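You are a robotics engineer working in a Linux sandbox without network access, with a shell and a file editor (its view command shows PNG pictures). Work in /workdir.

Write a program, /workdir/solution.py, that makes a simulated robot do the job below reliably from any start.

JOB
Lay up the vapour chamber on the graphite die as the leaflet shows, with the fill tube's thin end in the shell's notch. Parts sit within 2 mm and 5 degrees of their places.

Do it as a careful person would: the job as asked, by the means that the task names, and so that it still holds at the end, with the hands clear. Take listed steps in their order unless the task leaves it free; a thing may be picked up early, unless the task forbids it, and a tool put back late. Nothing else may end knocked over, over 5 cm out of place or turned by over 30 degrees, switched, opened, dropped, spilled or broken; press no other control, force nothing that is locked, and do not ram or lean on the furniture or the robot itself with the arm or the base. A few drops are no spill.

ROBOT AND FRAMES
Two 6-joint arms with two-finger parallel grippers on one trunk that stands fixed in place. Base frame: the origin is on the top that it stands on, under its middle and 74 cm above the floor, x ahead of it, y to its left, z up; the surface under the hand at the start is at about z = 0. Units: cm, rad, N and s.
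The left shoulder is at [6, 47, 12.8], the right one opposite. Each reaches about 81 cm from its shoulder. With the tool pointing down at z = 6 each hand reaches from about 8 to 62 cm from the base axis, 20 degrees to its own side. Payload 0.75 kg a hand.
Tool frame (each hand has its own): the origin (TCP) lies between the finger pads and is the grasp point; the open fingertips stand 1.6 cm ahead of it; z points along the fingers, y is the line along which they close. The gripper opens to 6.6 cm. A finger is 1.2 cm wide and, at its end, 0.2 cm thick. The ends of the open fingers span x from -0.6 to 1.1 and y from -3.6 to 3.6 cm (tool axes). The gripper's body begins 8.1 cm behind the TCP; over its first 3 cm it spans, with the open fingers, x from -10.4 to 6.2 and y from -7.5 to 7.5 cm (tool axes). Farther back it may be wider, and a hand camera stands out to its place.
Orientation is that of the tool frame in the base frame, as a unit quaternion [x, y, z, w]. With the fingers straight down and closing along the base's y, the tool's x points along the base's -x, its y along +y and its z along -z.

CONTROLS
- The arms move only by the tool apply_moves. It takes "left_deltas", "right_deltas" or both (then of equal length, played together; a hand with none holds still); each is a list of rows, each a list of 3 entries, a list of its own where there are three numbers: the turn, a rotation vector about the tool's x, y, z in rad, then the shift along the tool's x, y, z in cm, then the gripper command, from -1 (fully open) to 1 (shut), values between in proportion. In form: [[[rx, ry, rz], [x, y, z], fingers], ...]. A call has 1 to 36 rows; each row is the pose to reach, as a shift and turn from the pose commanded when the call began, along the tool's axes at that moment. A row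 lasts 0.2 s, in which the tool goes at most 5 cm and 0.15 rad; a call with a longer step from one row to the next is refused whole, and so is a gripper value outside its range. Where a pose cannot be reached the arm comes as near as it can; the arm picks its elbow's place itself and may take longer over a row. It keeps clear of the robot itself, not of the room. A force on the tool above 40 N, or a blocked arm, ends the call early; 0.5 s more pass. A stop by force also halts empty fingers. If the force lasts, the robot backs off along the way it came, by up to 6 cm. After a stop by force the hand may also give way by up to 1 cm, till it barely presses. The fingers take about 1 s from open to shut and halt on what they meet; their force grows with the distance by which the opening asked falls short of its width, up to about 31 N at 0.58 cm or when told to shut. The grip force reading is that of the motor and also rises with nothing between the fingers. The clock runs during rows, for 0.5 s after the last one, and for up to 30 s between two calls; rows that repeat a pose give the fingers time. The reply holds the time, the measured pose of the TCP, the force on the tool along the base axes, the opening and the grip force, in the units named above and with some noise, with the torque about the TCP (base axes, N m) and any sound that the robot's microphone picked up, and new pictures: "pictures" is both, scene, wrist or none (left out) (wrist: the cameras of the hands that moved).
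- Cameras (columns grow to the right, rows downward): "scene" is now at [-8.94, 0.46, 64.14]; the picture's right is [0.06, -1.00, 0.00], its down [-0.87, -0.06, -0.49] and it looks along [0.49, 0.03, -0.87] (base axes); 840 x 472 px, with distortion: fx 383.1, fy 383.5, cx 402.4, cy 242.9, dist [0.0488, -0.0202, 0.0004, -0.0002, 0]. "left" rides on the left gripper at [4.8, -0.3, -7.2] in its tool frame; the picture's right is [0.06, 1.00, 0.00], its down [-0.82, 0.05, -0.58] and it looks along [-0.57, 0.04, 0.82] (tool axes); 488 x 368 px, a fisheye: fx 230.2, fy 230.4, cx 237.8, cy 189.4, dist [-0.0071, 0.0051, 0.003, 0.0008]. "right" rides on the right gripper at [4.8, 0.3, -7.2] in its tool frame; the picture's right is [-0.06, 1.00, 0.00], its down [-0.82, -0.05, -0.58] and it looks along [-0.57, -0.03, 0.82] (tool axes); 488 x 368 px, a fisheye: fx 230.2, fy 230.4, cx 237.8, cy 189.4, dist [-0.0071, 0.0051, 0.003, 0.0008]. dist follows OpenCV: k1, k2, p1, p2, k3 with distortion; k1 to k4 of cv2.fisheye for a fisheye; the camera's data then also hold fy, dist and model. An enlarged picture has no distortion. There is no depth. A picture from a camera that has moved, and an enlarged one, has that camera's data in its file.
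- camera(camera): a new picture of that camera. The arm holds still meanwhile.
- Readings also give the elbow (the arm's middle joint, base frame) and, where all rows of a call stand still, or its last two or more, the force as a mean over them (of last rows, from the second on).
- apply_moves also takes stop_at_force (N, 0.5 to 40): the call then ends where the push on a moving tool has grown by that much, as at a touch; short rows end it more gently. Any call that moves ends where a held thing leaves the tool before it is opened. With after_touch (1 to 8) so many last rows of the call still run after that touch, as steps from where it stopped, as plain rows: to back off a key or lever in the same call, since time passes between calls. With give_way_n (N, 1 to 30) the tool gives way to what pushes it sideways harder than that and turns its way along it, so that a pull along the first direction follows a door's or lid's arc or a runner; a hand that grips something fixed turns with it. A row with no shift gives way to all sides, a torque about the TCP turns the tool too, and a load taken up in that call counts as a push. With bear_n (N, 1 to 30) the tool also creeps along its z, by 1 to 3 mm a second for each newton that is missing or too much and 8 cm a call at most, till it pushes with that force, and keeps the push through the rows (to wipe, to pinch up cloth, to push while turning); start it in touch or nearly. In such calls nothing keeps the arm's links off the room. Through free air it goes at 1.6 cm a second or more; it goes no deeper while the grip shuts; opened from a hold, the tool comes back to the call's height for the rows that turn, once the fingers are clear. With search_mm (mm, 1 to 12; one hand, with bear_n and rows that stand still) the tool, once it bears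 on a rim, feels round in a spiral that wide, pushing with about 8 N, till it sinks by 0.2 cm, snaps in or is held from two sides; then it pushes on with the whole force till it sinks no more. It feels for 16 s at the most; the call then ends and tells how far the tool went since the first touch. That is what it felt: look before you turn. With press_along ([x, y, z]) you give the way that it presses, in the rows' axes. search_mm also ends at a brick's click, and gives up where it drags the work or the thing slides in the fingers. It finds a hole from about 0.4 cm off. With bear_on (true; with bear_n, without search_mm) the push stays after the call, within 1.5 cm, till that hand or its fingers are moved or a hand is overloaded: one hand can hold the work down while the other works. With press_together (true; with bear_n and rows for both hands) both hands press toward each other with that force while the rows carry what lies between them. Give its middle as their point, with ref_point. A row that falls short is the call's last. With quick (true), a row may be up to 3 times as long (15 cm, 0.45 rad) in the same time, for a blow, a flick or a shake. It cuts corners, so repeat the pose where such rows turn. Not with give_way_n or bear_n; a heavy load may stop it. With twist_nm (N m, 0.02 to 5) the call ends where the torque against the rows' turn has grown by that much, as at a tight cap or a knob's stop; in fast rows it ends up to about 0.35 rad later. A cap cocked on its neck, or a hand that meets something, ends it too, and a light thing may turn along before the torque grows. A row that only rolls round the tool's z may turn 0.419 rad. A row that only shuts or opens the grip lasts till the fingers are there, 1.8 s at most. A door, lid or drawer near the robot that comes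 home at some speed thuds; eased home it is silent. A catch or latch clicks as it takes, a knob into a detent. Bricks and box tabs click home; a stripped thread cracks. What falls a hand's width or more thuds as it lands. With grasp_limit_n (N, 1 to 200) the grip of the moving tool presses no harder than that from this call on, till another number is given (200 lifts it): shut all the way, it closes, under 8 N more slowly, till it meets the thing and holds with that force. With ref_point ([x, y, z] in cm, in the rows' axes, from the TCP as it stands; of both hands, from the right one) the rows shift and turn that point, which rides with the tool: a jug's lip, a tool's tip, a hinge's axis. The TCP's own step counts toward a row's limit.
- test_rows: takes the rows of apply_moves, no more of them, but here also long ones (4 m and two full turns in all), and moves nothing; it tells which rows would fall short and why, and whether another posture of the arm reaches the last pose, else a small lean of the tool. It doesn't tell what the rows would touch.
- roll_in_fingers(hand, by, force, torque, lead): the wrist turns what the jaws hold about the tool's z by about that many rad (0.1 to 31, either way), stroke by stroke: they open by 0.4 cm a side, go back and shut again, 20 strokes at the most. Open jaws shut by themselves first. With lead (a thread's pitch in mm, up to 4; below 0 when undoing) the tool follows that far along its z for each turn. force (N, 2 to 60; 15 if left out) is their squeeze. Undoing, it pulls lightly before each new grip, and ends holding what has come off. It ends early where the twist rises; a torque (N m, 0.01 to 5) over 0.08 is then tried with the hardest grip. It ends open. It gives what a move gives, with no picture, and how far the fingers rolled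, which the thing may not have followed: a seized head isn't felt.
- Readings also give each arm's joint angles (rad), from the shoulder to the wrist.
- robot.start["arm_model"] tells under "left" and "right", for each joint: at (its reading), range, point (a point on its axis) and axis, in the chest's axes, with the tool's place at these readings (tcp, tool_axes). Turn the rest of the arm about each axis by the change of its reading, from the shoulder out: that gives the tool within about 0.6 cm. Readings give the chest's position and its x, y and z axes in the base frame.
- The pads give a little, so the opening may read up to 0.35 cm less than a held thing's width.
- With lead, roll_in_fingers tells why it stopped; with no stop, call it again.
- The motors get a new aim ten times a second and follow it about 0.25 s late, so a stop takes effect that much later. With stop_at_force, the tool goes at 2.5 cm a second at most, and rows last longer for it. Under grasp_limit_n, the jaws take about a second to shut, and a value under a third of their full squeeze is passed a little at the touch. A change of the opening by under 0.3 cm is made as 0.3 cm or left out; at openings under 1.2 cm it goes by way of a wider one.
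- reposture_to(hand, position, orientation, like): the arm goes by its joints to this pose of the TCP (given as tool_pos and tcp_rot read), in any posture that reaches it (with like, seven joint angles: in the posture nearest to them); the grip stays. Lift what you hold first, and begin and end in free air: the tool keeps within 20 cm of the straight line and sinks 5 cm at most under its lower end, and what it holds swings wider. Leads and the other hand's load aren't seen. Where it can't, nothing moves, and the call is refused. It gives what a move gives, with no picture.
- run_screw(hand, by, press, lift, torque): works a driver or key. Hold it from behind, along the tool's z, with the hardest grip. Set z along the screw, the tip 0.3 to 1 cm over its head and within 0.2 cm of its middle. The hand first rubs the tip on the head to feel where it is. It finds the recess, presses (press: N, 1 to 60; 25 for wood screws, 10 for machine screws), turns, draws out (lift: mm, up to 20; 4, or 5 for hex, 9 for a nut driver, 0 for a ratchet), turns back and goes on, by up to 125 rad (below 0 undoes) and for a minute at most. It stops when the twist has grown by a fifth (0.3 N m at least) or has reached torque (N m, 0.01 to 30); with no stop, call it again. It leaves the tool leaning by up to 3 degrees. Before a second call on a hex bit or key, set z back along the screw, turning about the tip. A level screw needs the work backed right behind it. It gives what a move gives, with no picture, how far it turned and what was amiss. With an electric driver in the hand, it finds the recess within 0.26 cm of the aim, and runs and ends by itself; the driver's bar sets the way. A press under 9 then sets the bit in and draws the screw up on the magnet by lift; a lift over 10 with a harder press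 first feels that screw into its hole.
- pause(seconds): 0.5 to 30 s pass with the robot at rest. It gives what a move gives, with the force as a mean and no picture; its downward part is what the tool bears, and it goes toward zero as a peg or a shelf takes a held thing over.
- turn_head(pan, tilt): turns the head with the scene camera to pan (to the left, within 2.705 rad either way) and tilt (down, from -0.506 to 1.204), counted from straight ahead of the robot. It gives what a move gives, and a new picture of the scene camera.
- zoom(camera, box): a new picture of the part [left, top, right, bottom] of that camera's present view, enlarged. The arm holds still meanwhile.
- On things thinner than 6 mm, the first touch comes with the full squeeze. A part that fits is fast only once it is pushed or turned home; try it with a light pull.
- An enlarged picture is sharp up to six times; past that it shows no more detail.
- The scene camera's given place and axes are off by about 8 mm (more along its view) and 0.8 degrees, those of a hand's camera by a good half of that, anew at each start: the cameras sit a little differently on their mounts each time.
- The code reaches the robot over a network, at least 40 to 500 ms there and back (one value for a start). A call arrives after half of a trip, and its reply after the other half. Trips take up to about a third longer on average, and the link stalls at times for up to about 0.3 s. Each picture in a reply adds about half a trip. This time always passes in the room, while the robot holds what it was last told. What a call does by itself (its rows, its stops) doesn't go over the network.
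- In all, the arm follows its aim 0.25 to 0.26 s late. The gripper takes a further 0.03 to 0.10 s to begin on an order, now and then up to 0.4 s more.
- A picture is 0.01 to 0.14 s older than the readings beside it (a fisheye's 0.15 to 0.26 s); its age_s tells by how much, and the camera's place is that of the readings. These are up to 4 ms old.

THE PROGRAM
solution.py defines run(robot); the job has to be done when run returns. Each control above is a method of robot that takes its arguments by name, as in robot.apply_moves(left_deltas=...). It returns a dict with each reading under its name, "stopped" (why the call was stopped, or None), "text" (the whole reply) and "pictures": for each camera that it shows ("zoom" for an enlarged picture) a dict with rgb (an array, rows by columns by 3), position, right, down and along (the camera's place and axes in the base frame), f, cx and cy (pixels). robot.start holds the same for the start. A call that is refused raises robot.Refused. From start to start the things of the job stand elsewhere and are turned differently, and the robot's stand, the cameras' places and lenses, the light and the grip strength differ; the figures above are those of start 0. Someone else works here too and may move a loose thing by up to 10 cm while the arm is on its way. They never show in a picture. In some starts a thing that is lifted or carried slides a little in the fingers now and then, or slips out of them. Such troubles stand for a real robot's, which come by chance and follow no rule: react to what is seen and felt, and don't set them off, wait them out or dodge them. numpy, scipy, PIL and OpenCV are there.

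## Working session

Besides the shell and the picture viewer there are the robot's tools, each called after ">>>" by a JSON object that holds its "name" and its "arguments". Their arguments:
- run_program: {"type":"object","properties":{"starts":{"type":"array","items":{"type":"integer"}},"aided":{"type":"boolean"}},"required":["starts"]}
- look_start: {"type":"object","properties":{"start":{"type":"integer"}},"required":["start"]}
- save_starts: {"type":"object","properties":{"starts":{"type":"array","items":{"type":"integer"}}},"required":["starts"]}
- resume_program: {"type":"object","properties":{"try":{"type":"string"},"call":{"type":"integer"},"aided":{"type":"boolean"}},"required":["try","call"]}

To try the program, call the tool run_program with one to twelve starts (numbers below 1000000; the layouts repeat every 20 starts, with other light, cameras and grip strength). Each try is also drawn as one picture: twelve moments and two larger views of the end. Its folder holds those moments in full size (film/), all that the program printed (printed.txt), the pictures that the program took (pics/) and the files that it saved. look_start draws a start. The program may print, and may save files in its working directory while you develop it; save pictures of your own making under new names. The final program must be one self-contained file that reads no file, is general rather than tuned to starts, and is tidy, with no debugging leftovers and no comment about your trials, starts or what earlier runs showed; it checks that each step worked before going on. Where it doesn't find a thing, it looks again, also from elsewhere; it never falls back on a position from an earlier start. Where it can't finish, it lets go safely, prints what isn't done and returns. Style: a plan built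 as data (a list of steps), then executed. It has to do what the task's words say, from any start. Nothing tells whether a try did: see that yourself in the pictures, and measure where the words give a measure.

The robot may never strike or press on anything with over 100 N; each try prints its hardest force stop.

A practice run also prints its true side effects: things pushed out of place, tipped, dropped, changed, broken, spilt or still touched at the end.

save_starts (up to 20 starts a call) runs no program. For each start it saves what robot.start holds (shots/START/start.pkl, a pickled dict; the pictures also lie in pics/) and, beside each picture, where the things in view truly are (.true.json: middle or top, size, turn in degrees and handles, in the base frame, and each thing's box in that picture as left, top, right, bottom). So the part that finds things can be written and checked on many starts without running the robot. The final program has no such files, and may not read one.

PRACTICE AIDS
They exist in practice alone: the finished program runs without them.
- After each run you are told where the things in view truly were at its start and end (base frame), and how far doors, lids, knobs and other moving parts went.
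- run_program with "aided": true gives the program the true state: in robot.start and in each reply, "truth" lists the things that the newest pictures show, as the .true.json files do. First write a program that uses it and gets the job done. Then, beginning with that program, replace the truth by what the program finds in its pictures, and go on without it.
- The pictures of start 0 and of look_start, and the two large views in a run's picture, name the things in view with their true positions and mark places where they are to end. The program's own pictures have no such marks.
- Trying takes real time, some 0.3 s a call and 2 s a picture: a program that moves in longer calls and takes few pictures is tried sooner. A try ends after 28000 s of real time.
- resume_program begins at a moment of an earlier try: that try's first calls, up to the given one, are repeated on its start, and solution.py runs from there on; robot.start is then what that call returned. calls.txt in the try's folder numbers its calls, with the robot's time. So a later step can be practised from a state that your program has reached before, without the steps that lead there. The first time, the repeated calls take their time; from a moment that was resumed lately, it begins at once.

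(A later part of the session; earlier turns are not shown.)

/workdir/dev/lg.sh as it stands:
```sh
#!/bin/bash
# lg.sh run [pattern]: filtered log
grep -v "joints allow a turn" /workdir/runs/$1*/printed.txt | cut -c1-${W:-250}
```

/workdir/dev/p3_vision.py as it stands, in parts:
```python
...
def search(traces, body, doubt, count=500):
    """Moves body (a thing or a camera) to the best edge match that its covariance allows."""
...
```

View /tmp/v.png

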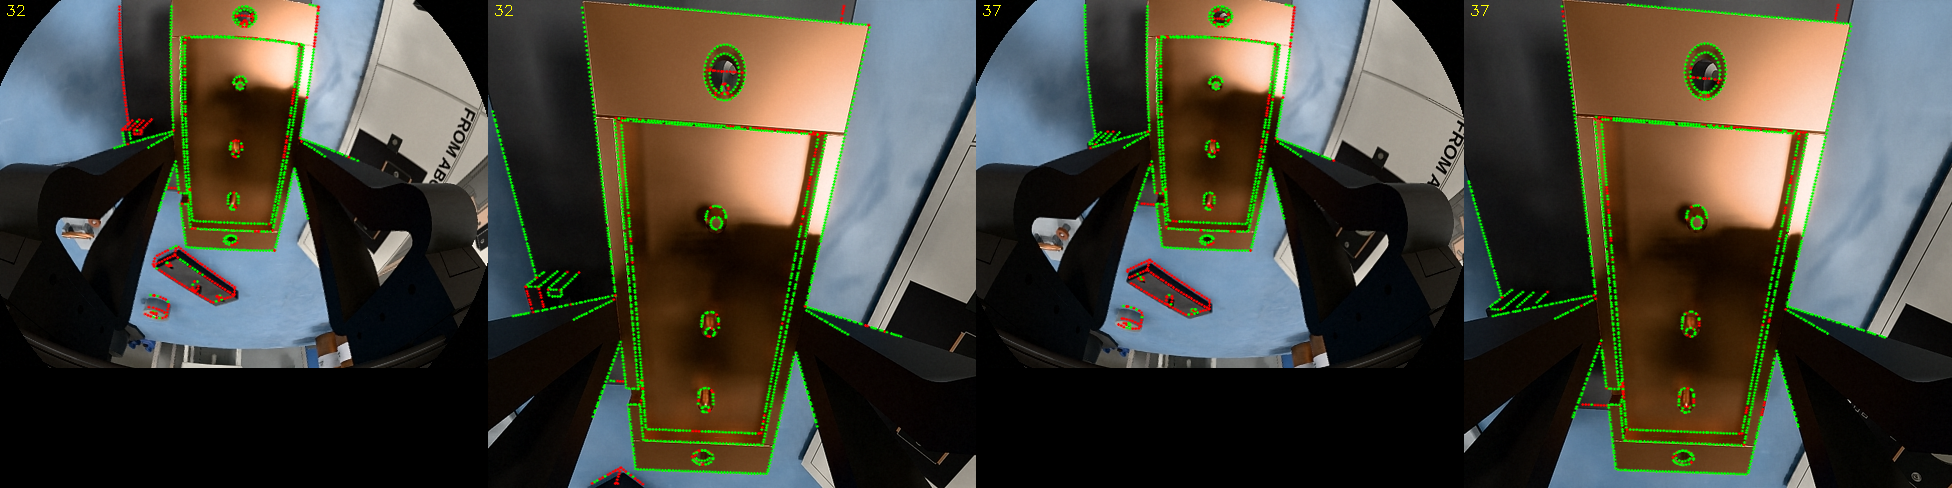

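```bash
cd /workdir/dev; cat > st2.py <<'EOF'
import re,glob,sys,collections,numpy as np
np.set_printoptions(precision=2,suppress=True,linewidth=200)
A=collections.defaultdict(list);F=[];DI=collections.defaultdict(list)
for pat in sys.argv[1:]:
  for f in sorted(glob.glob('../runs/'+pat+'*/printed.txt')):
    part=None
    for l in open(f):
        m=re.search(r'PICK (\w+)',l)
        if m: part=m.group(1)
        if ' look ' in l and 'hold' in l:
            m=re.findall(r' %s:([\d.]+)'%part[:4],l)
            if m: A[part].append(float(m[-1]))
            m=re.search(r' die:([\d.]+)',l)
            if m: DI[part].append(float(m.group(1)))
        m=re.search(r'shift (-[\d.]+) \[(.*?)\] mm.*F \[(.*)\]',l)
        if m: F.append((float(m.group(1))*10,float(m.group(2).split()[2]),float(m.group(3).split(',')[2]),f[8:18],part,l[:10]))
for k,v in A.items(): print(k,len(v),np.percentile(v,[0,5,25,50,75,100]),'die',np.percentile(DI[k],[0,5,25,50,75,100]))
print(len(F),'Fz',np.percentile([f[2] for f in F],[0,5,25,50,75,95,100]))
print('ratio',np.percentile([f[1]/f[0] for f in F],[0,5,25,50,75,95,100]))
for f in F:
    if f[1]/f[0]<0.45 or f[2]>10: print(f)
EOF
python st2.py 012 013 014
```

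```text
shell 92 [0.3  0.43 0.6  0.63 0.65 0.7 ] die [0.08 0.43 0.55 0.63 0.69 0.78]
wick 36 [0.57 0.58 0.67 0.69 0.72 0.77] die [0.09 0.58 0.66 0.78 0.8  0.83]
ring 133 [0.17 0.42 0.47 0.51 0.54 0.69] die [0.06 0.25 0.39 0.58 0.76 0.84]
tube 34 [0.51 0.57 0.62 0.67 0.69 0.73] die [0.22 0.31 0.39 0.45 0.5  0.59]
sheet 41 [0.64 0.66 0.68 0.69 0.72 0.77] die [0.57 0.58 0.64 0.69 0.72 0.78]
block 32 [0.52 0.57 0.63 0.66 0.7  0.74] die [0.44 0.45 0.55 0.63 0.74 0.81]
weight 73 [0.51 0.63 0.65 0.66 0.69 0.74] die [0.2  0.43 0.5  0.53 0.61 0.83]
202 Fz [-4.7  -3.33  2.1   3.3   5.1  15.98 19.6 ]
ratio [-0.03  0.    0.28  0.68  0.87  1.03  1.52]
(-8.4, -2.1, 6.9, '012_start5', 'ring', '[173 222] ')
(-6.2, -1.0, 4.0, '012_start5', 'ring', '[176 224] ')
(-4.6000000000000005, -1.3, 2.6, '012_start5', 'ring', '[179 226] ')
(-6.0, -1.9, 0.4, '013_start0', 'weight', '[383 423] ')
(-3.5999999999999996, -0.1, 0.1, '013_start0', 'weight', '[386 426] ')
(-3.5, -0.1, -0.5, '013_start0', 'weight', '[389 428] ')
(-3.5, 0.0, -1.0, '013_start0', 'weight', '[392 430] ')
(-3.5, 0.1, -1.0, '013_start0', 'weight', '[395 432] ')
(-3.4000000000000004, -0.0, -3.7, '013_start0', 'weight', '[398 434] ')
(-3.4000000000000004, 0.0, -3.8, '013_start0', 'weight', '[401 436] ')
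(-3.4000000000000004, -0.0, -3.4, '013_start0', 'weight', '[404 437] ')
(-3.5, 0.0, -4.2, '013_start0', 'weight', '[407 439] ')
(-3.5, -0.0, -4.1, '013_start0', 'weight', '[410 441] ')
(-3.5, 0.1, -3.9, '013_start0', 'weight', '[413 443] ')
(-3.5, 0.0, -4.0, '013_start0', 'weight', '[416 445] ')
(-3.5, -0.0, -4.1, '013_start0', 'weight', '[419 447] ')
(-3.5, -0.0, -4.7, '013_start0', 'weight', '[422 449] ')
(-3.5, -0.0, -4.3, '013_start0', 'weight', '[425 451] ')
(-3.5, -0.0, -4.3, '013_start0', 'weight', '[428 453] ')
(-8.7, -2.9, 5.6, '013_start0', 'weight', '[449 475] ')
(-5.4, 0.1, 6.9, '013_start0', 'weight', '[452 477] ')
(-6.3, -1.5, 0.4, '013_start0', 'weight', '[466 489] ')
(-4.8, -1.7, 1.1, '013_start0', 'weight', '[469 491] ')
(-2.4, -0.9, 4.6, '013_start2', 'tube', '[294 335] ')
(-3.2, -1.3, 9.1, '013_start5', 'tube', '[271 324] ')
(-2.9, -0.8, 1.3, '013_start5', 'sheet', '[332 402] ')
(-3.2, -0.6, 5.3, '013_start5', 'weight', '[434 533] ')
(-2.9, 0.0, 3.0, '013_start5', 'weight', '[437 535] ')
(-3.0, 0.1, 4.6, '013_start5', 'weight', '[440 537] ')
(-2.9, -0.2, 5.8, '013_start5', 'weight', '[443 539] ')
(-2.9, 0.0, 4.2, '013_start5', 'weight', '[446 541] ')
(-2.8000000000000003, 0.0, 3.9, '013_start5', 'weight', '[449 544] ')
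(-2.8000000000000003, -0.0, 3.6, '013_start5', 'weight', '[452 546] ')
(-2.8000000000000003, -0.0, 2.7, '013_start5', 'weight', '[455 548] ')
(-2.8000000000000003, -0.1, 2.0, '013_start5', 'weight', '[458 550] ')
(-2.9, -0.0, 2.5, '013_start5', 'weight', '[461 552] ')
(-2.9, 0.0, 2.9, '013_start5', 'weight', '[464 554] ')
(-2.9, -0.1, 2.1, '013_start5', 'weight', '[467 556] ')
(-2.8000000000000003, -0.0, 1.3, '013_start5', 'weight', '[470 558] ')
(-2.9, 0.0, 1.8, '013_start5', 'weight', '[473 560] ')
(-2.9, 0.0, -0.3, '013_start5', 'weight', '[476 562] ')
(-5.5, -1.9, 3.9, '014_start1', 'block', '[381 620] ')
(-13.0, -1.9, 13.9, '014_start2', 'shell', '[51 62]   ')
(-15.5, -0.2, 18.4, '014_start2', 'shell', '[54 64]   ')
(-18.0, 0.0, 19.4, '014_start2', 'shell', '[57 66]   ')
(-13.0, -1.5, 15.7, '014_start2', 'shell', '[67 72]   ')
(-15.5, -0.9, 17.7, '014_start2', 'shell', '[70 74]   ')
(-18.0, -0.1, 19.2, '014_start2', 'shell', '[73 76]   ')
(-13.0, -0.4, 17.2, '014_start2', 'shell', '[84 85]   ')
(-15.5, -0.1, 19.4, '014_start2', 'shell', '[87 87]   ')
(-2.6, -0.9, 3.3, '014_start2', 'wick', '[127 127] ')
(-5.8999999999999995, -1.0, 4.0, '014_start2', 'ring', '[165 173] ')
(-3.8, -1.2, 3.8, '014_start2', 'ring', '[180 191] ')
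(-6.8999999999999995, -2.4, 5.1, '014_start2', 'ring', '[223 241] ')
(-9.0, -2.5, 9.2, '014_start2', 'sheet', '[360 406] ')
(-9.0, -3.6, 6.2, '014_start2', 'block', '[426 481] ')
(-13.0, -0.3, 13.9, '014_start2', 'block', '[429 483] ')
(-15.5, -0.1, 16.0, '014_start2', 'block', '[432 486] ')
(-4.1, -1.2, 2.6, '014_start2', 'block', '[441 492] ')
(-3.2, -1.3, -0.1, '014_start2', 'weight', '[492 553] ')
(-9.0, -0.2, 19.6, '014_start9', 'shell', '[50 66]   ')
(-13.0, -0.8, 17.5, '014_start9', 'shell', '[362 910] ')
(-15.5, -1.7, 18.2, '014_start9', 'shell', '[365 912] ')
(-18.0, -1.9, 19.4, '014_start9', 'shell', '[368 915] ')
```

```bash
cd /workdir/dev; W=240 ./lg.sh 014_start2 | awk '/PLACE shell/,/VERIFY shell/'; W=240 ./lg.sh 014_start2 | awk '/PLACE pressure/,/VERIFY block/'
```

```text
[29 35] PLACE shell on the die's pins [29.26  0.79  3.4 ]
[30 37]    shift 7.54 [-0.3 -0.2 76.3] mm [-0.2  0.   0.1] deg F [0.3, -0.5, -7.3]
[33 40] look l [29.95  1.22  8.9 ] innov [ 5.7  2.1 -4.5] mm [-0.  -0.2  0.2] deg  die:0.70 shel:0.63 weig:0.39 hold [-0.11 -0.01 -0.01] d [ 0.2 -0.2  0. ] mm [0.3 0.4 0. ] deg MISS [ 6.8  3.1 55.1] mm [0.6 0.4 0.3] deg 2.1s
[35 43]    stroke [ 0.5  1.4 -6.2] mm [ 0.6  0.4 -0. ] deg
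[36 45]    stroke [ 0.3  0.5 -0.5] mm [ 0.2 -0.  -0.1] deg
[38 45] look l [29.3   1.    7.87] innov [ 0.   0.4 -0.1] mm [-0.2  0.1  0. ] deg  die:0.67 shel:0.63 weig:0.41 hold [-0.11 -0.   -0.01] d [0. 0. 0.] mm [ 0.1 -0.  -0. ] deg MISS [ 0.3  1.  44.7] mm [ 0.   0.2 -0.1] deg 1.9s
[39 47]    stroke [-0.7 -0.4  1. ] mm [-0.4 -0.1 -0.1] deg
[40 49]    stroke [ 0.9 -0.6  3. ] mm [-0.2 -0.1  0.3] deg
[41 51]    stroke [ 0.2  1.7 -3. ] mm [0.1 0.2 0.3] deg
[42 52]    stroke [-0.8 -0.  -1.1] mm [ 0.1 -0.1  0.1] deg
[43 54]    stroke [ 0.8 -0.2  2.2] mm [-0.1 -0.  -0. ] deg
[44 56]    stroke [-1.   1.  -2.8] mm [ 0.2  0.3 -0.2] deg
[45 58]    stroke [-0.1  0.   1.1] mm [-0.1  0.1 -0.2] deg
[47 58] look l [29.26  0.92  7.2 ] innov [ 0.   0.2 -0. ] mm [ 0.1 -0.   0. ] deg  die:0.63 shel:0.63 weig:0.35 hold [-0.11 -0.   -0.01] d [ 0. -0. -0.] mm [-0.1 -0.   0. ] deg MISS [-0.1  0.2 38. ] mm [-0.  -0.  -0.2] deg 1.8s
[48 60]    shift -0.90 [ 1.  -1.7 -4.8] mm [-0.5 -0.3  0. ] deg F [0.2, -2.6, 2.4]
[50 60] look l [29.33  0.76  6.66] innov [-0.3  0.  -0.6] mm [0.1 0.  0. ] deg  die:0.63 shel:0.64 weig:0.35 hold [-0.11 -0.01 -0.  ] d [ 0. -0.  0.] mm [-0.1  0.   0. ] deg MISS [ 0.6 -1.4 32.6] mm [-0.4 -0.3 -0.2] deg 2.4s
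[51 62]    shift -1.30 [-0.2  0.5 -1.9] mm [-0.2 -0.1  0. ] deg F [1.8, -2.2, 13.9]
[53 62] look l [29.31  0.77  6.54] innov [ 0.1 -0.4  0.7] mm [-0.1 -0.1 -0.1] deg  die:0.67 shel:0.63 weig:0.35 hold [-0.1  -0.01 -0.01] d [ 0.1  0.  -0.1] mm [ 0.1  0.8 -0.1] deg MISS [ 0.4 -1.2 31.5] mm [ 0.1 -0.4 -0.1] deg 2.0s
[54 64]    shift -1.55 [ 0.   0.  -0.2] mm [-0.2 -0.1 -0. ] deg F [-0.7, 0.6, 18.4]
[56 64] look l [29.31  0.76  6.52] innov [-0.  -0.1  0.1] mm [-0.  0. -0.] deg  die:0.64 shel:0.62 weig:0.36 hold [-0.09 -0.01 -0.01] d [ 0.1 -0.  -0. ] mm [ 0.1  0.2 -0.1] deg MISS [ 0.4 -1.2 31.4] mm [ 0.  -0.4 -0.1] deg 1.9s
[57 66]    shift -1.80 [ 0.  -0.3  0. ] mm [-0.8 -0.5 -0.1] deg F [-0.6, 2.4, 19.4]
[59 66] look l [29.31  0.76  6.51] innov [-0.   0.2 -0.1] mm [0.  0.1 0.1] deg  die:0.64 shel:0.62 weig:0.37 hold [-0.08 -0.01 -0.02] d [ 0.1 -0.  -0.1] mm [-0.1  0.7  0. ] deg MISS [ 0.4 -1.1 31.4] mm [ 0.  -0.9 -0.1] deg 2.4s
[59 66]   lower False
[60 67]    shift 1.05 [ 1.3 -2.5 12.5] mm [-0.2 -0.1  0. ] deg F [-2.0, 3.8, -7.4]
[61 69]    stroke [-0.6 -0.2  0. ] mm [ 0.2 -0.2 -0.1] deg
[63 69] look l [29.23  0.86  7.06] innov [ 0.2  0.1 -0.1] mm [-0.1  0.  -0.1] deg  die:0.61 shel:0.62 weig:0.36 hold [-0.08 -0.   -0.02] d [0. 0. 0.] mm [-0. -0.  0.] deg MISS [-0.4 -0.1 36.8] mm [ 0.1 -0.3 -0.1] deg 1.9s
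[64 70]    shift -0.90 [ 1.  -1.5 -4.1] mm [-0.5 -0.3  0. ] deg F [1.7, -1.6, 3.4]
[66 70] look l [29.32  0.68  6.65] innov [-0.1 -0.3 -0. ] mm [ 0.1 -0.  -0. ] deg  die:0.64 shel:0.61 weig:0.40 hold [-0.08 -0.01 -0.02] d [-0. -0.  0.] mm [-0.1  0.1  0. ] deg MISS [ 0.5 -1.8 32.7] mm [-0.3 -0.6 -0.1] deg 2.1s
[67 72]    shift -1.30 [-0.2  0.3 -1.5] mm [-0.5 -0.3 -0.1] deg F [2.2, -1.7, 15.7]
[69 72] look l [29.31  0.73  6.51] innov [0.1 0.2 0.1] mm [ 0. -0.  0.] deg  die:0.66 shel:0.62 weig:0.40 hold [-0.07 -0.01 -0.03] d [ 0.1  0.  -0.1] mm [-0.1  0.7 -0. ] deg MISS [ 0.4 -1.2 31.4] mm [-0.  -1.  -0.1] deg 2.0s
[70 74]    shift -1.55 [ 0.2  0.7 -0.9] mm [-0.2 -0.2  0. ] deg F [-1.0, 1.5, 17.7]
[72 74] look l [29.29  0.78  6.42] innov [-0.4 -0.2 -0. ] mm [-0.  0. -0.] deg  die:0.63 shel:0.62 weig:0.36 hold [-0.06 -0.01 -0.04] d [ 0.1 -0.  -0.1] mm [ 0.1  0.3 -0. ] deg MISS [ 0.2 -0.6 30.6] mm [ 0.  -1.  -0.1] deg 2.2s
[73 76]    shift -1.80 [-0.  -0.1 -0.1] mm [-0.6 -0.3 -0. ] deg F [-0.9, 2.1, 19.2]
[75 76] look l [29.29  0.77  6.41] innov [ 0.  0. -0.] mm [ 0.  -0.1 -0. ] deg  die:0.61 shel:0.61 weig:0.40 hold [-0.05 -0.01 -0.04] d [ 0.1 -0.  -0. ] mm [-0.1  0.5  0. ] deg MISS [ 0.2 -0.6 30.5] mm [-0.  -1.4 -0.1] deg 2.2s
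[75 76]   lower False
[76 78]    shift 1.14 [-0.2  0.   9.5] mm [ 0.2  0.1 -0.1] deg F [0.5, -0.6, -7.9]
[77 80]    stroke [ 1.2 -0.4  3.5] mm [-0.4 -0.3  0. ] deg
[78 81]    stroke [0.6 0.  0.4] mm [-0.1  0.1  0.1] deg
[80 81] look l [29.36  0.86  7.1 ] innov [0.2 0.2 0.1] mm [0.  0.  0.1] deg  die:0.60 shel:0.61 weig:0.41 hold [-0.05 -0.01 -0.05] d [-0.  0. -0.] mm [-0.1 -0.   0. ] deg MISS [ 0.9  0.2 37.5] mm [-0.1  0.1  0.2] deg 2.1s
[81 83]    shift -0.90 [-0.2 -1.1 -6.1] mm [-0.  -0.1 -0.1] deg F [1.4, -1.8, 6.6]
[83 83] look l [29.33  0.74  6.48] innov [-0.1 -0.1 -0.1] mm [-0. -0. -0.] deg  die:0.60 shel:0.60 weig:0.36 hold [-0.05 -0.01 -0.05] d [ 0. -0. -0.] mm [ 0.  -0.1 -0. ] deg MISS [ 0.6 -0.9 31.3] mm [-0.3 -0.   0.1] deg 2.4s
[84 85]    shift -1.30 [-0.2  0.2 -0.4] mm [-0.1 -0.1 -0.1] deg F [-0.4, 0.4, 17.2]
[86 85] look l [29.31  0.74  6.45] innov [ 0.  -0.2  0.1] mm [-0.  0. -0.] deg  die:0.61 shel:0.61 weig:0.37 hold [-0.04 -0.01 -0.05] d [ 0. -0. -0.] mm [-0.   0.2  0. ] deg MISS [ 0.4 -0.9 31. ] mm [-0.2 -0.1  0. ] deg 2.0s
[87 87]    shift -1.55 [-0.1 -0.2 -0.1] mm [-0.3 -0.2  0.1] deg F [-1.1, 1.6, 19.4]
[89 87] look l [29.31  0.75  6.43] innov [ 0.   0.2 -0. ] mm [ 0.1 -0.  -0.1] deg  die:0.60 shel:0.61 weig:0.35 hold [-0.04 -0.01 -0.06] d [ 0.   0.  -0.1] mm [0.  0.3 0. ] deg MISS [ 0.4 -0.8 30.9] mm [-0.2 -0.3  0. ] deg 2.4s
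[90 89]    shift -1.80 [ -0.2   0.4 -18.4] mm [ 0.  -0.  -0.1] deg F [-1.1, 2.1, 0.8]
[92 89] look l [29.28  0.76  4.64] innov [-0.1 -0.2  0.4] mm [-0.   0.2  0.1] deg  die:0.60 shel:0.61 weig:0.40 hold [-0.03 -0.01 -0.08] d [ 0.1 -0.  -0.2] mm [-0.   0.2  0.1] deg MISS [ 0.1 -0.5 13.2] mm [ 0.  -0.2 -0. ] deg 2.5s
[93 91]    shift -1.30 [ -0.   -0.1 -12.2] mm [ 0.2 -0.  -0.1] deg F [-0.9, 1.1, 3.8]
[95 91] look l [29.29  0.77  3.36] innov [ 0.1  0.1 -0.5] mm [ 0.1 -0.1  0.1] deg  die:0.74 shel:0.61 hold [-0.03 -0.01 -0.08] d [ 0.  0. -0.] mm [-0.2  0.1  0. ] deg MISS [ 0.2 -0.4  0.4] mm [ 0.4 -0.4 -0.1] deg 2.2s
[95 91]   lower True
[95 91] LET GO [29.28  0.75  3.44]
[97 94]    grip 6.3 -> 6.26 0.1 [ 0.5 -0.4  0.2] mm [-0.2 -0.2  0. ] deg
[98 95]    shift 4.45 [ 0.9 -1.2 44.6] mm [-0.  -0.1 -0.1] deg F [1.0, -0.8, -6.2]
[100 95] look l [29.46  0.55  7.82] innov [ 0.2 -0.6 -0.3] mm [-0.1 -0.3 -0.1] deg  die:0.70 shel:0.51  1.9s
[100 95] VERIFY shell True | 0.37 [ 0.3 -0.4 -0. ] mm [-0.  0. -0.] deg | 0.41 [ 0.4 -0.4 -0.6] mm [ 0.1 -0.  -0. ] deg
[413 466] PLACE pressure block on the pins [29.26  0.79  4.45]
[414 468]    shift 9.34 [ 0.4 -0.5 95.4] mm [ 0.2 -0.4 -0.4] deg F [0.4, -1.3, -6.8]
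[417 471] look r [29.12  0.84  9.84] innov [ 0.7 -1.  -1.5] mm [-0.   0.2 -0.1] deg  die:0.44 bloc:0.71 tube:0.49 hold [ 0.06 -0.02  0.64] d [-0.4 -0.5  0.5] mm [ 0.4 -0.5 -0.1] deg MISS [-1.3 -0.2 47.5] mm [ 0.6 -0.1  0.2] deg 2.0s
[419 474]    stroke [ 1.  -1.1 -1.6] mm [-0.1  0.3 -0. ] deg
[421 474] look r [29.35  1.    8.47] innov [-0.   2.4  0.5] mm [ 0.2  0.  -0.2] deg  die:0.63 bloc:0.69 tube:0.61 hold [ 0.07 -0.02  0.64] d [ 0.1 -0.  -0. ] mm [ 0. -0.  0.] deg MISS [ 1.   1.3 33.8] mm [ 0.1  0.3 -0.2] deg 2.2s
[422 477]    stroke [-0.5 -1.  -3.7] mm [-0.5  0.   0. ] deg
[423 479]    stroke [-0.1  0.5 -0.9] mm [ 0.1  0.1 -0.1] deg
[425 479] look r [29.24  0.93  7.63] innov [ 0.1  0.1 -0.1] mm [-0.2  0.  -0. ] deg  die:0.60 bloc:0.70 tube:0.59 hold [ 0.07 -0.02  0.64] d [0. 0. 0.] mm [ 0.1  0.  -0. ] deg MISS [-0.1  0.6 25.3] mm [-0.1 -0.  -0.1] deg 2.0s
[426 481]    shift -0.90 [ 0.8  1.4 -3.6] mm [ 0.5 -0.2 -0. ] deg F [2.6, 5.5, 6.2]
[428 481] look r [29.3   1.07  7.25] innov [-0.2  0.  -0.1] mm [ 0.1 -0.  -0. ] deg  die:0.54 bloc:0.70 tube:0.55 hold [ 0.07 -0.02  0.64] d [-0. -0. -0.] mm [-0.  -0.1  0. ] deg MISS [ 0.6  2.1 21.6] mm [ 0.6 -0.2 -0.1] deg 1.9s
[429 483]    shift -1.30 [ 0.1 -0.1 -0.3] mm [ 0.4 -0.2  0. ] deg F [2.7, 4.8, 13.9]
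[431 483] look r [29.32  1.06  7.25] innov [ 0.1 -0.   0.2] mm [-0.  0. -0.] deg  die:0.53 bloc:0.68 tube:0.55 hold [ 0.07 -0.02  0.64] d [ 0.  0. -0.] mm [0.  0.4 0. ] deg MISS [ 0.7  2.  21.6] mm [ 0.5 -0.5 -0.1] deg 2.0s
[432 486]    shift -1.55 [ 0.  -0.1 -0.1] mm [ 0.6 -0.3 -0. ] deg F [1.1, 2.9, 16.0]
[434 486] look r [29.34  1.06  7.25] innov [0.2 0.1 0.1] mm [ 0. -0.  0.] deg  die:0.55 bloc:0.69 tube:0.56 hold [ 0.09 -0.02  0.63] d [ 0.2  0.  -0. ] mm [0.  0.6 0. ] deg MISS [ 0.9  1.9 21.7] mm [ 0.6 -0.8 -0.1] deg 2.5s
[435 488]    shift -1.80 [ -0.2  -1.5 -11.9] mm [-0.2  0.1 -0.1] deg F [-1.0, -1.1, 4.9]
[437 488] look r [29.29  0.94  6.05] innov [-0.2  0.3 -0.1] mm [-0.   0.1  0.2] deg  die:0.63 bloc:0.70 tube:0.58 hold [ 0.1  -0.01  0.6 ] d [ 0.2  0.  -0.3] mm [-0.2 -0.1  0. ] deg MISS [0.4 0.6 9.9] mm [ 0.4 -0.5 -0. ] deg 2.2s
[438 490]    shift -1.04 [-0.1 -0.1 -6.9] mm [ 0.2 -0.1  0. ] deg F [0.9, 1.3, 3.2]
[440 490] look r [29.28  0.95  5.39] innov [0.1 0.2 0.3] mm [-0.2 -0.1  0. ] deg  die:0.75 shee:0.32 bloc:0.67 tube:0.63 hold [ 0.1  -0.02  0.57] d [-0.  -0.1 -0.3] mm [ 0.1  0.3 -0.1] deg MISS [0.5 0.6 3.6] mm [ 0.2 -0.8  0.1] deg 2.2s
[441 492]    shift -0.41 [-0.   0.2 -1.2] mm [ 0.1 -0.   0. ] deg F [0.7, 1.9, 2.6]
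[443 492] look r [29.28  0.95  5.25] innov [-0.1 -0.1 -0.1] mm [-0.  -0.   0.1] deg  die:0.73 shee:0.34 bloc:0.64 tube:0.62 hold [ 0.11 -0.04  0.55] d [ 0.1 -0.2 -0.3] mm [ 0.4  0.2 -0. ] deg MISS [0.6 0.6 2.5] mm [ 0.1 -1.2  0.2] deg 2.2s
[443 492]   lower True
[443 492] LET GO [29.32  0.85  4.7 ]
[445 496]    grip 5.7 -> 5.66 0.0 [-0.2 -0.4  0.1] mm [-0.1  0.   0. ] deg
[446 497]    shift 2.58 [ 0.4  0.9 28.3] mm [ 0.5 -0.2  0. ] deg F [0.9, -0.2, -6.3]
[448 497] look r [29.29  1.02  8.06] innov [ 0.   0.1 -0.3] mm [ 0. -0.  0.] deg  die:0.75 shee:0.54 bloc:0.51 tube:0.56  2.1s
[448 497] VERIFY block True | 0.47 [0.  0.5 0. ] mm [-0. -0.  0.] deg | 0.52 [ 0.   0.4 -0.9] mm [1.  0.1 0.1] deg
```

```bash
cd /workdir/dev; cat > st3.py <<'EOF'
import re,glob,sys
for pat in sys.argv[1:]:
  for f in sorted(glob.glob('../runs/'+pat+'*/printed.txt')):
    part=None;prev='';first=False;last=None;out=''
    for l in open(f):
        m=re.search(r'PICK (\w+) (\w)',l)
        if m: part=m.group(1)+' '+m.group(2)
        if 'stroke' in l: first=True;out=''
        m=re.search(r'MISS \[(.*?)\] mm \[(.*?)\]',l)
        if m: out+=' (%s)'%' '.join(m.group(1).split()) if out else '(%s|%s)'%(' '.join(m.group(1).split()),' '.join(m.group(2).split()))
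        if 'lower' in l: print(f[8:18],part,l.split()[-1][0],out[:190]);out=''
EOF
python st3.py 014 013 | head -120
```

```text
014_start1 shell l T (-0.4 0.5 36.1|-0.2 0.2 0.2) (0.4 -0.6 31.6) (0.2 -0.4 22.5) (0.2 -0.5 13.7) (0.2 -0.5 3.3) (0.2 -0.5 1.4)
014_start1 wick l F (0.4 -0.1 11.9|0.1 -0.2 -0.2) (0.8 -1. 8.3)
014_start1 wick l F (-0.2 1.5 10.5|0.3 0.1 0.1)
014_start1 wick l T (0.2 -0.6 11.7|0.2 0.3 0.1) (0.1 -0.6 7.8)
014_start1 ring r T (-0.2 0.1 8.2|-0.2 -0.2 0.1) (-0.3 0.2 2.4)
014_start1 ring l T (0.9 0.6 7.8|-0. 0.2 0.1) (0.8 0.3 4.6) (0.4 0.6 2.8)
014_start1 ring l T (0. -0.3 8.4|-0.2 -0.4 0.3) (0.6 -0.2 3.)
014_start1 tube r T (-0.4 -0.2 9.8|-0.2 -0.1 -0.) (0.1 0. 2.4) (0.4 0. 0.3)
014_start1 sheet l T (0.3 0.4 27.9|0.1 0.4 0.1) (0.2 0.1 20.1) (0.2 0. 8.4) (0.2 0.1 3.7)
014_start1 block r T (0.2 0.3 24.8|-0.6 0.5 -0.1) (0.4 0.7 16.3) (-0. 0.7 5.) (0.2 0.8 3.4)
014_start1 weight r F (-0.8 -1.7 16.4|-0.2 0.2 0.1)
014_start1 weight r T (-0.1 0.9 13.6|0.1 0.3 -0.1) (0.5 0.7 5.4) (0.6 0.5 1.2)
014_start2 shell l F (-0.1 0.2 38.|-0. -0. -0.2) (0.6 -1.4 32.6) (0.4 -1.2 31.5) (0.4 -1.2 31.4) (0.4 -1.1 31.4)
014_start2 shell l F (-0.4 -0.1 36.8|0.1 -0.3 -0.1) (0.5 -1.8 32.7) (0.4 -1.2 31.4) (0.2 -0.6 30.6) (0.2 -0.6 30.5)
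014_start2 shell l T (0.9 0.2 37.5|-0.1 0.1 0.2) (0.6 -0.9 31.3) (0.4 -0.9 31.) (0.4 -0.8 30.9) (0.1 -0.5 13.2) (0.2 -0.4 0.4)
014_start2 wick l T (0.6 0.2 12.3|0.2 -0.1 0.3) (0.7 -0.5 11.3)
014_start2 ring r F (-0.4 0.1 8.2|-0.2 0.2 -0.1) (0.8 1.1 7.3)
014_start2 ring r T (-0.3 0.5 9.3|-0.6 0.3 0.1) (0.5 0.5 6.2) (0.1 -0.1 5.4) (-0.1 -0.4 2.4)
014_start2 ring r F (-0.5 0.9 8.8|-0.1 0.3 -0.1) (0.5 0.6 5.2)
014_start2 ring r F (-0.3 0.7 10.4|-3.8 1.3 0.1)
014_start2 ring r T (-1.1 0.3 10.3|-0.1 -0.3 -0.1) (-0.1 -0.8 2.7)
014_start2 ring r T (-0.1 0.2 10.4|-0.1 -0. 0.2) (-0.3 -0.1 3.4)
014_start2 tube r T (-0.9 0.3 10.5|0.2 -0.5 0.1) (-0.2 0.2 0.9)
014_start2 sheet l F (0.7 0.3 28.6|-0.1 -0.3 -0.) (2.4 -2.6 26.3)
014_start2 sheet l F (0. -0.3 29.7|-0.3 -0.2 0.1) (1. -1.8 25.5)
014_start2 sheet l T (-0.7 -0.6 29.5|-0.1 0.1 -0.) (0.3 -0.8 23.7) (0.3 -0.4 12.5) (0.2 -0.5 3.2)
014_start2 block r T (-0.1 0.6 25.3|-0.1 -0. -0.1) (0.6 2.1 21.6) (0.7 2. 21.6) (0.9 1.9 21.7) (0.4 0.6 9.9) (0.5 0.6 3.6) (0.6 0.6 2.5)
014_start2 weight r T (-0.7 0.2 15.8|-0.3 -0.1 -0.2) (0. 2. 11.3) (0.3 1. 2.7) (0.3 1. 1.6)
014_start3 shell l T (0.5 -0.2 36.5|-0.2 0.1 0.1) (0.3 -0.4 30.) (0.4 -0.4 16.8) (0.4 -0.4 4.5) (0.3 -0.4 1.2)
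014_start3 wick l T (-0.1 -0.7 10.3|0.2 0.1 -0.2)
014_start3 ring l T (-0.6 0.2 8.5|0.1 -0.1 -0.1) (-0.1 -0. 2.6)
014_start3 ring l T (0.3 0.3 8.1|0. -0.3 0.2) (0.5 -0.2 0.9)
014_start3 ring r T (0. -0.2 8.|0.3 -0.4 -0.1) (-0.2 -0.1 3.5)
014_start3 tube l T (-0.4 -0.2 9.1|0.3 0.2 -0.1) (0. -0.5 0.6)
014_start3 sheet l T (-0.3 0.4 28.5|0.1 -0. 0.1) (0.2 -0.4 19.3) (0.1 -0.4 5.7) (0.1 -0.5 3.2)
014_start3 block r T (-0.3 -0.4 19.6|0.2 0.4 0.1) (0.1 -0.6 10.2) (0. -0.4 1.1)
014_start3 weight l T (0.2 0.6 15.8|-0.1 0.4 0.3) (0.7 -0.1 6.6) (0.5 -0.5 0.5)
014_start9 shell l F (-0.7 0.4 39.9|-0.5 -0.7 0.3) (-0.5 0.6 40.) (0.3 3.1 23.6)
014_start9 shell l F (0.7 -0.2 37.7|-0.2 -0.2 -0.) (1.6 -1. 31.9) (-0.4 -0.1 22.5) (-0.6 0.3 21.2) (-0.4 0.5 21.3) (-0.4 0.3 21.2)
```

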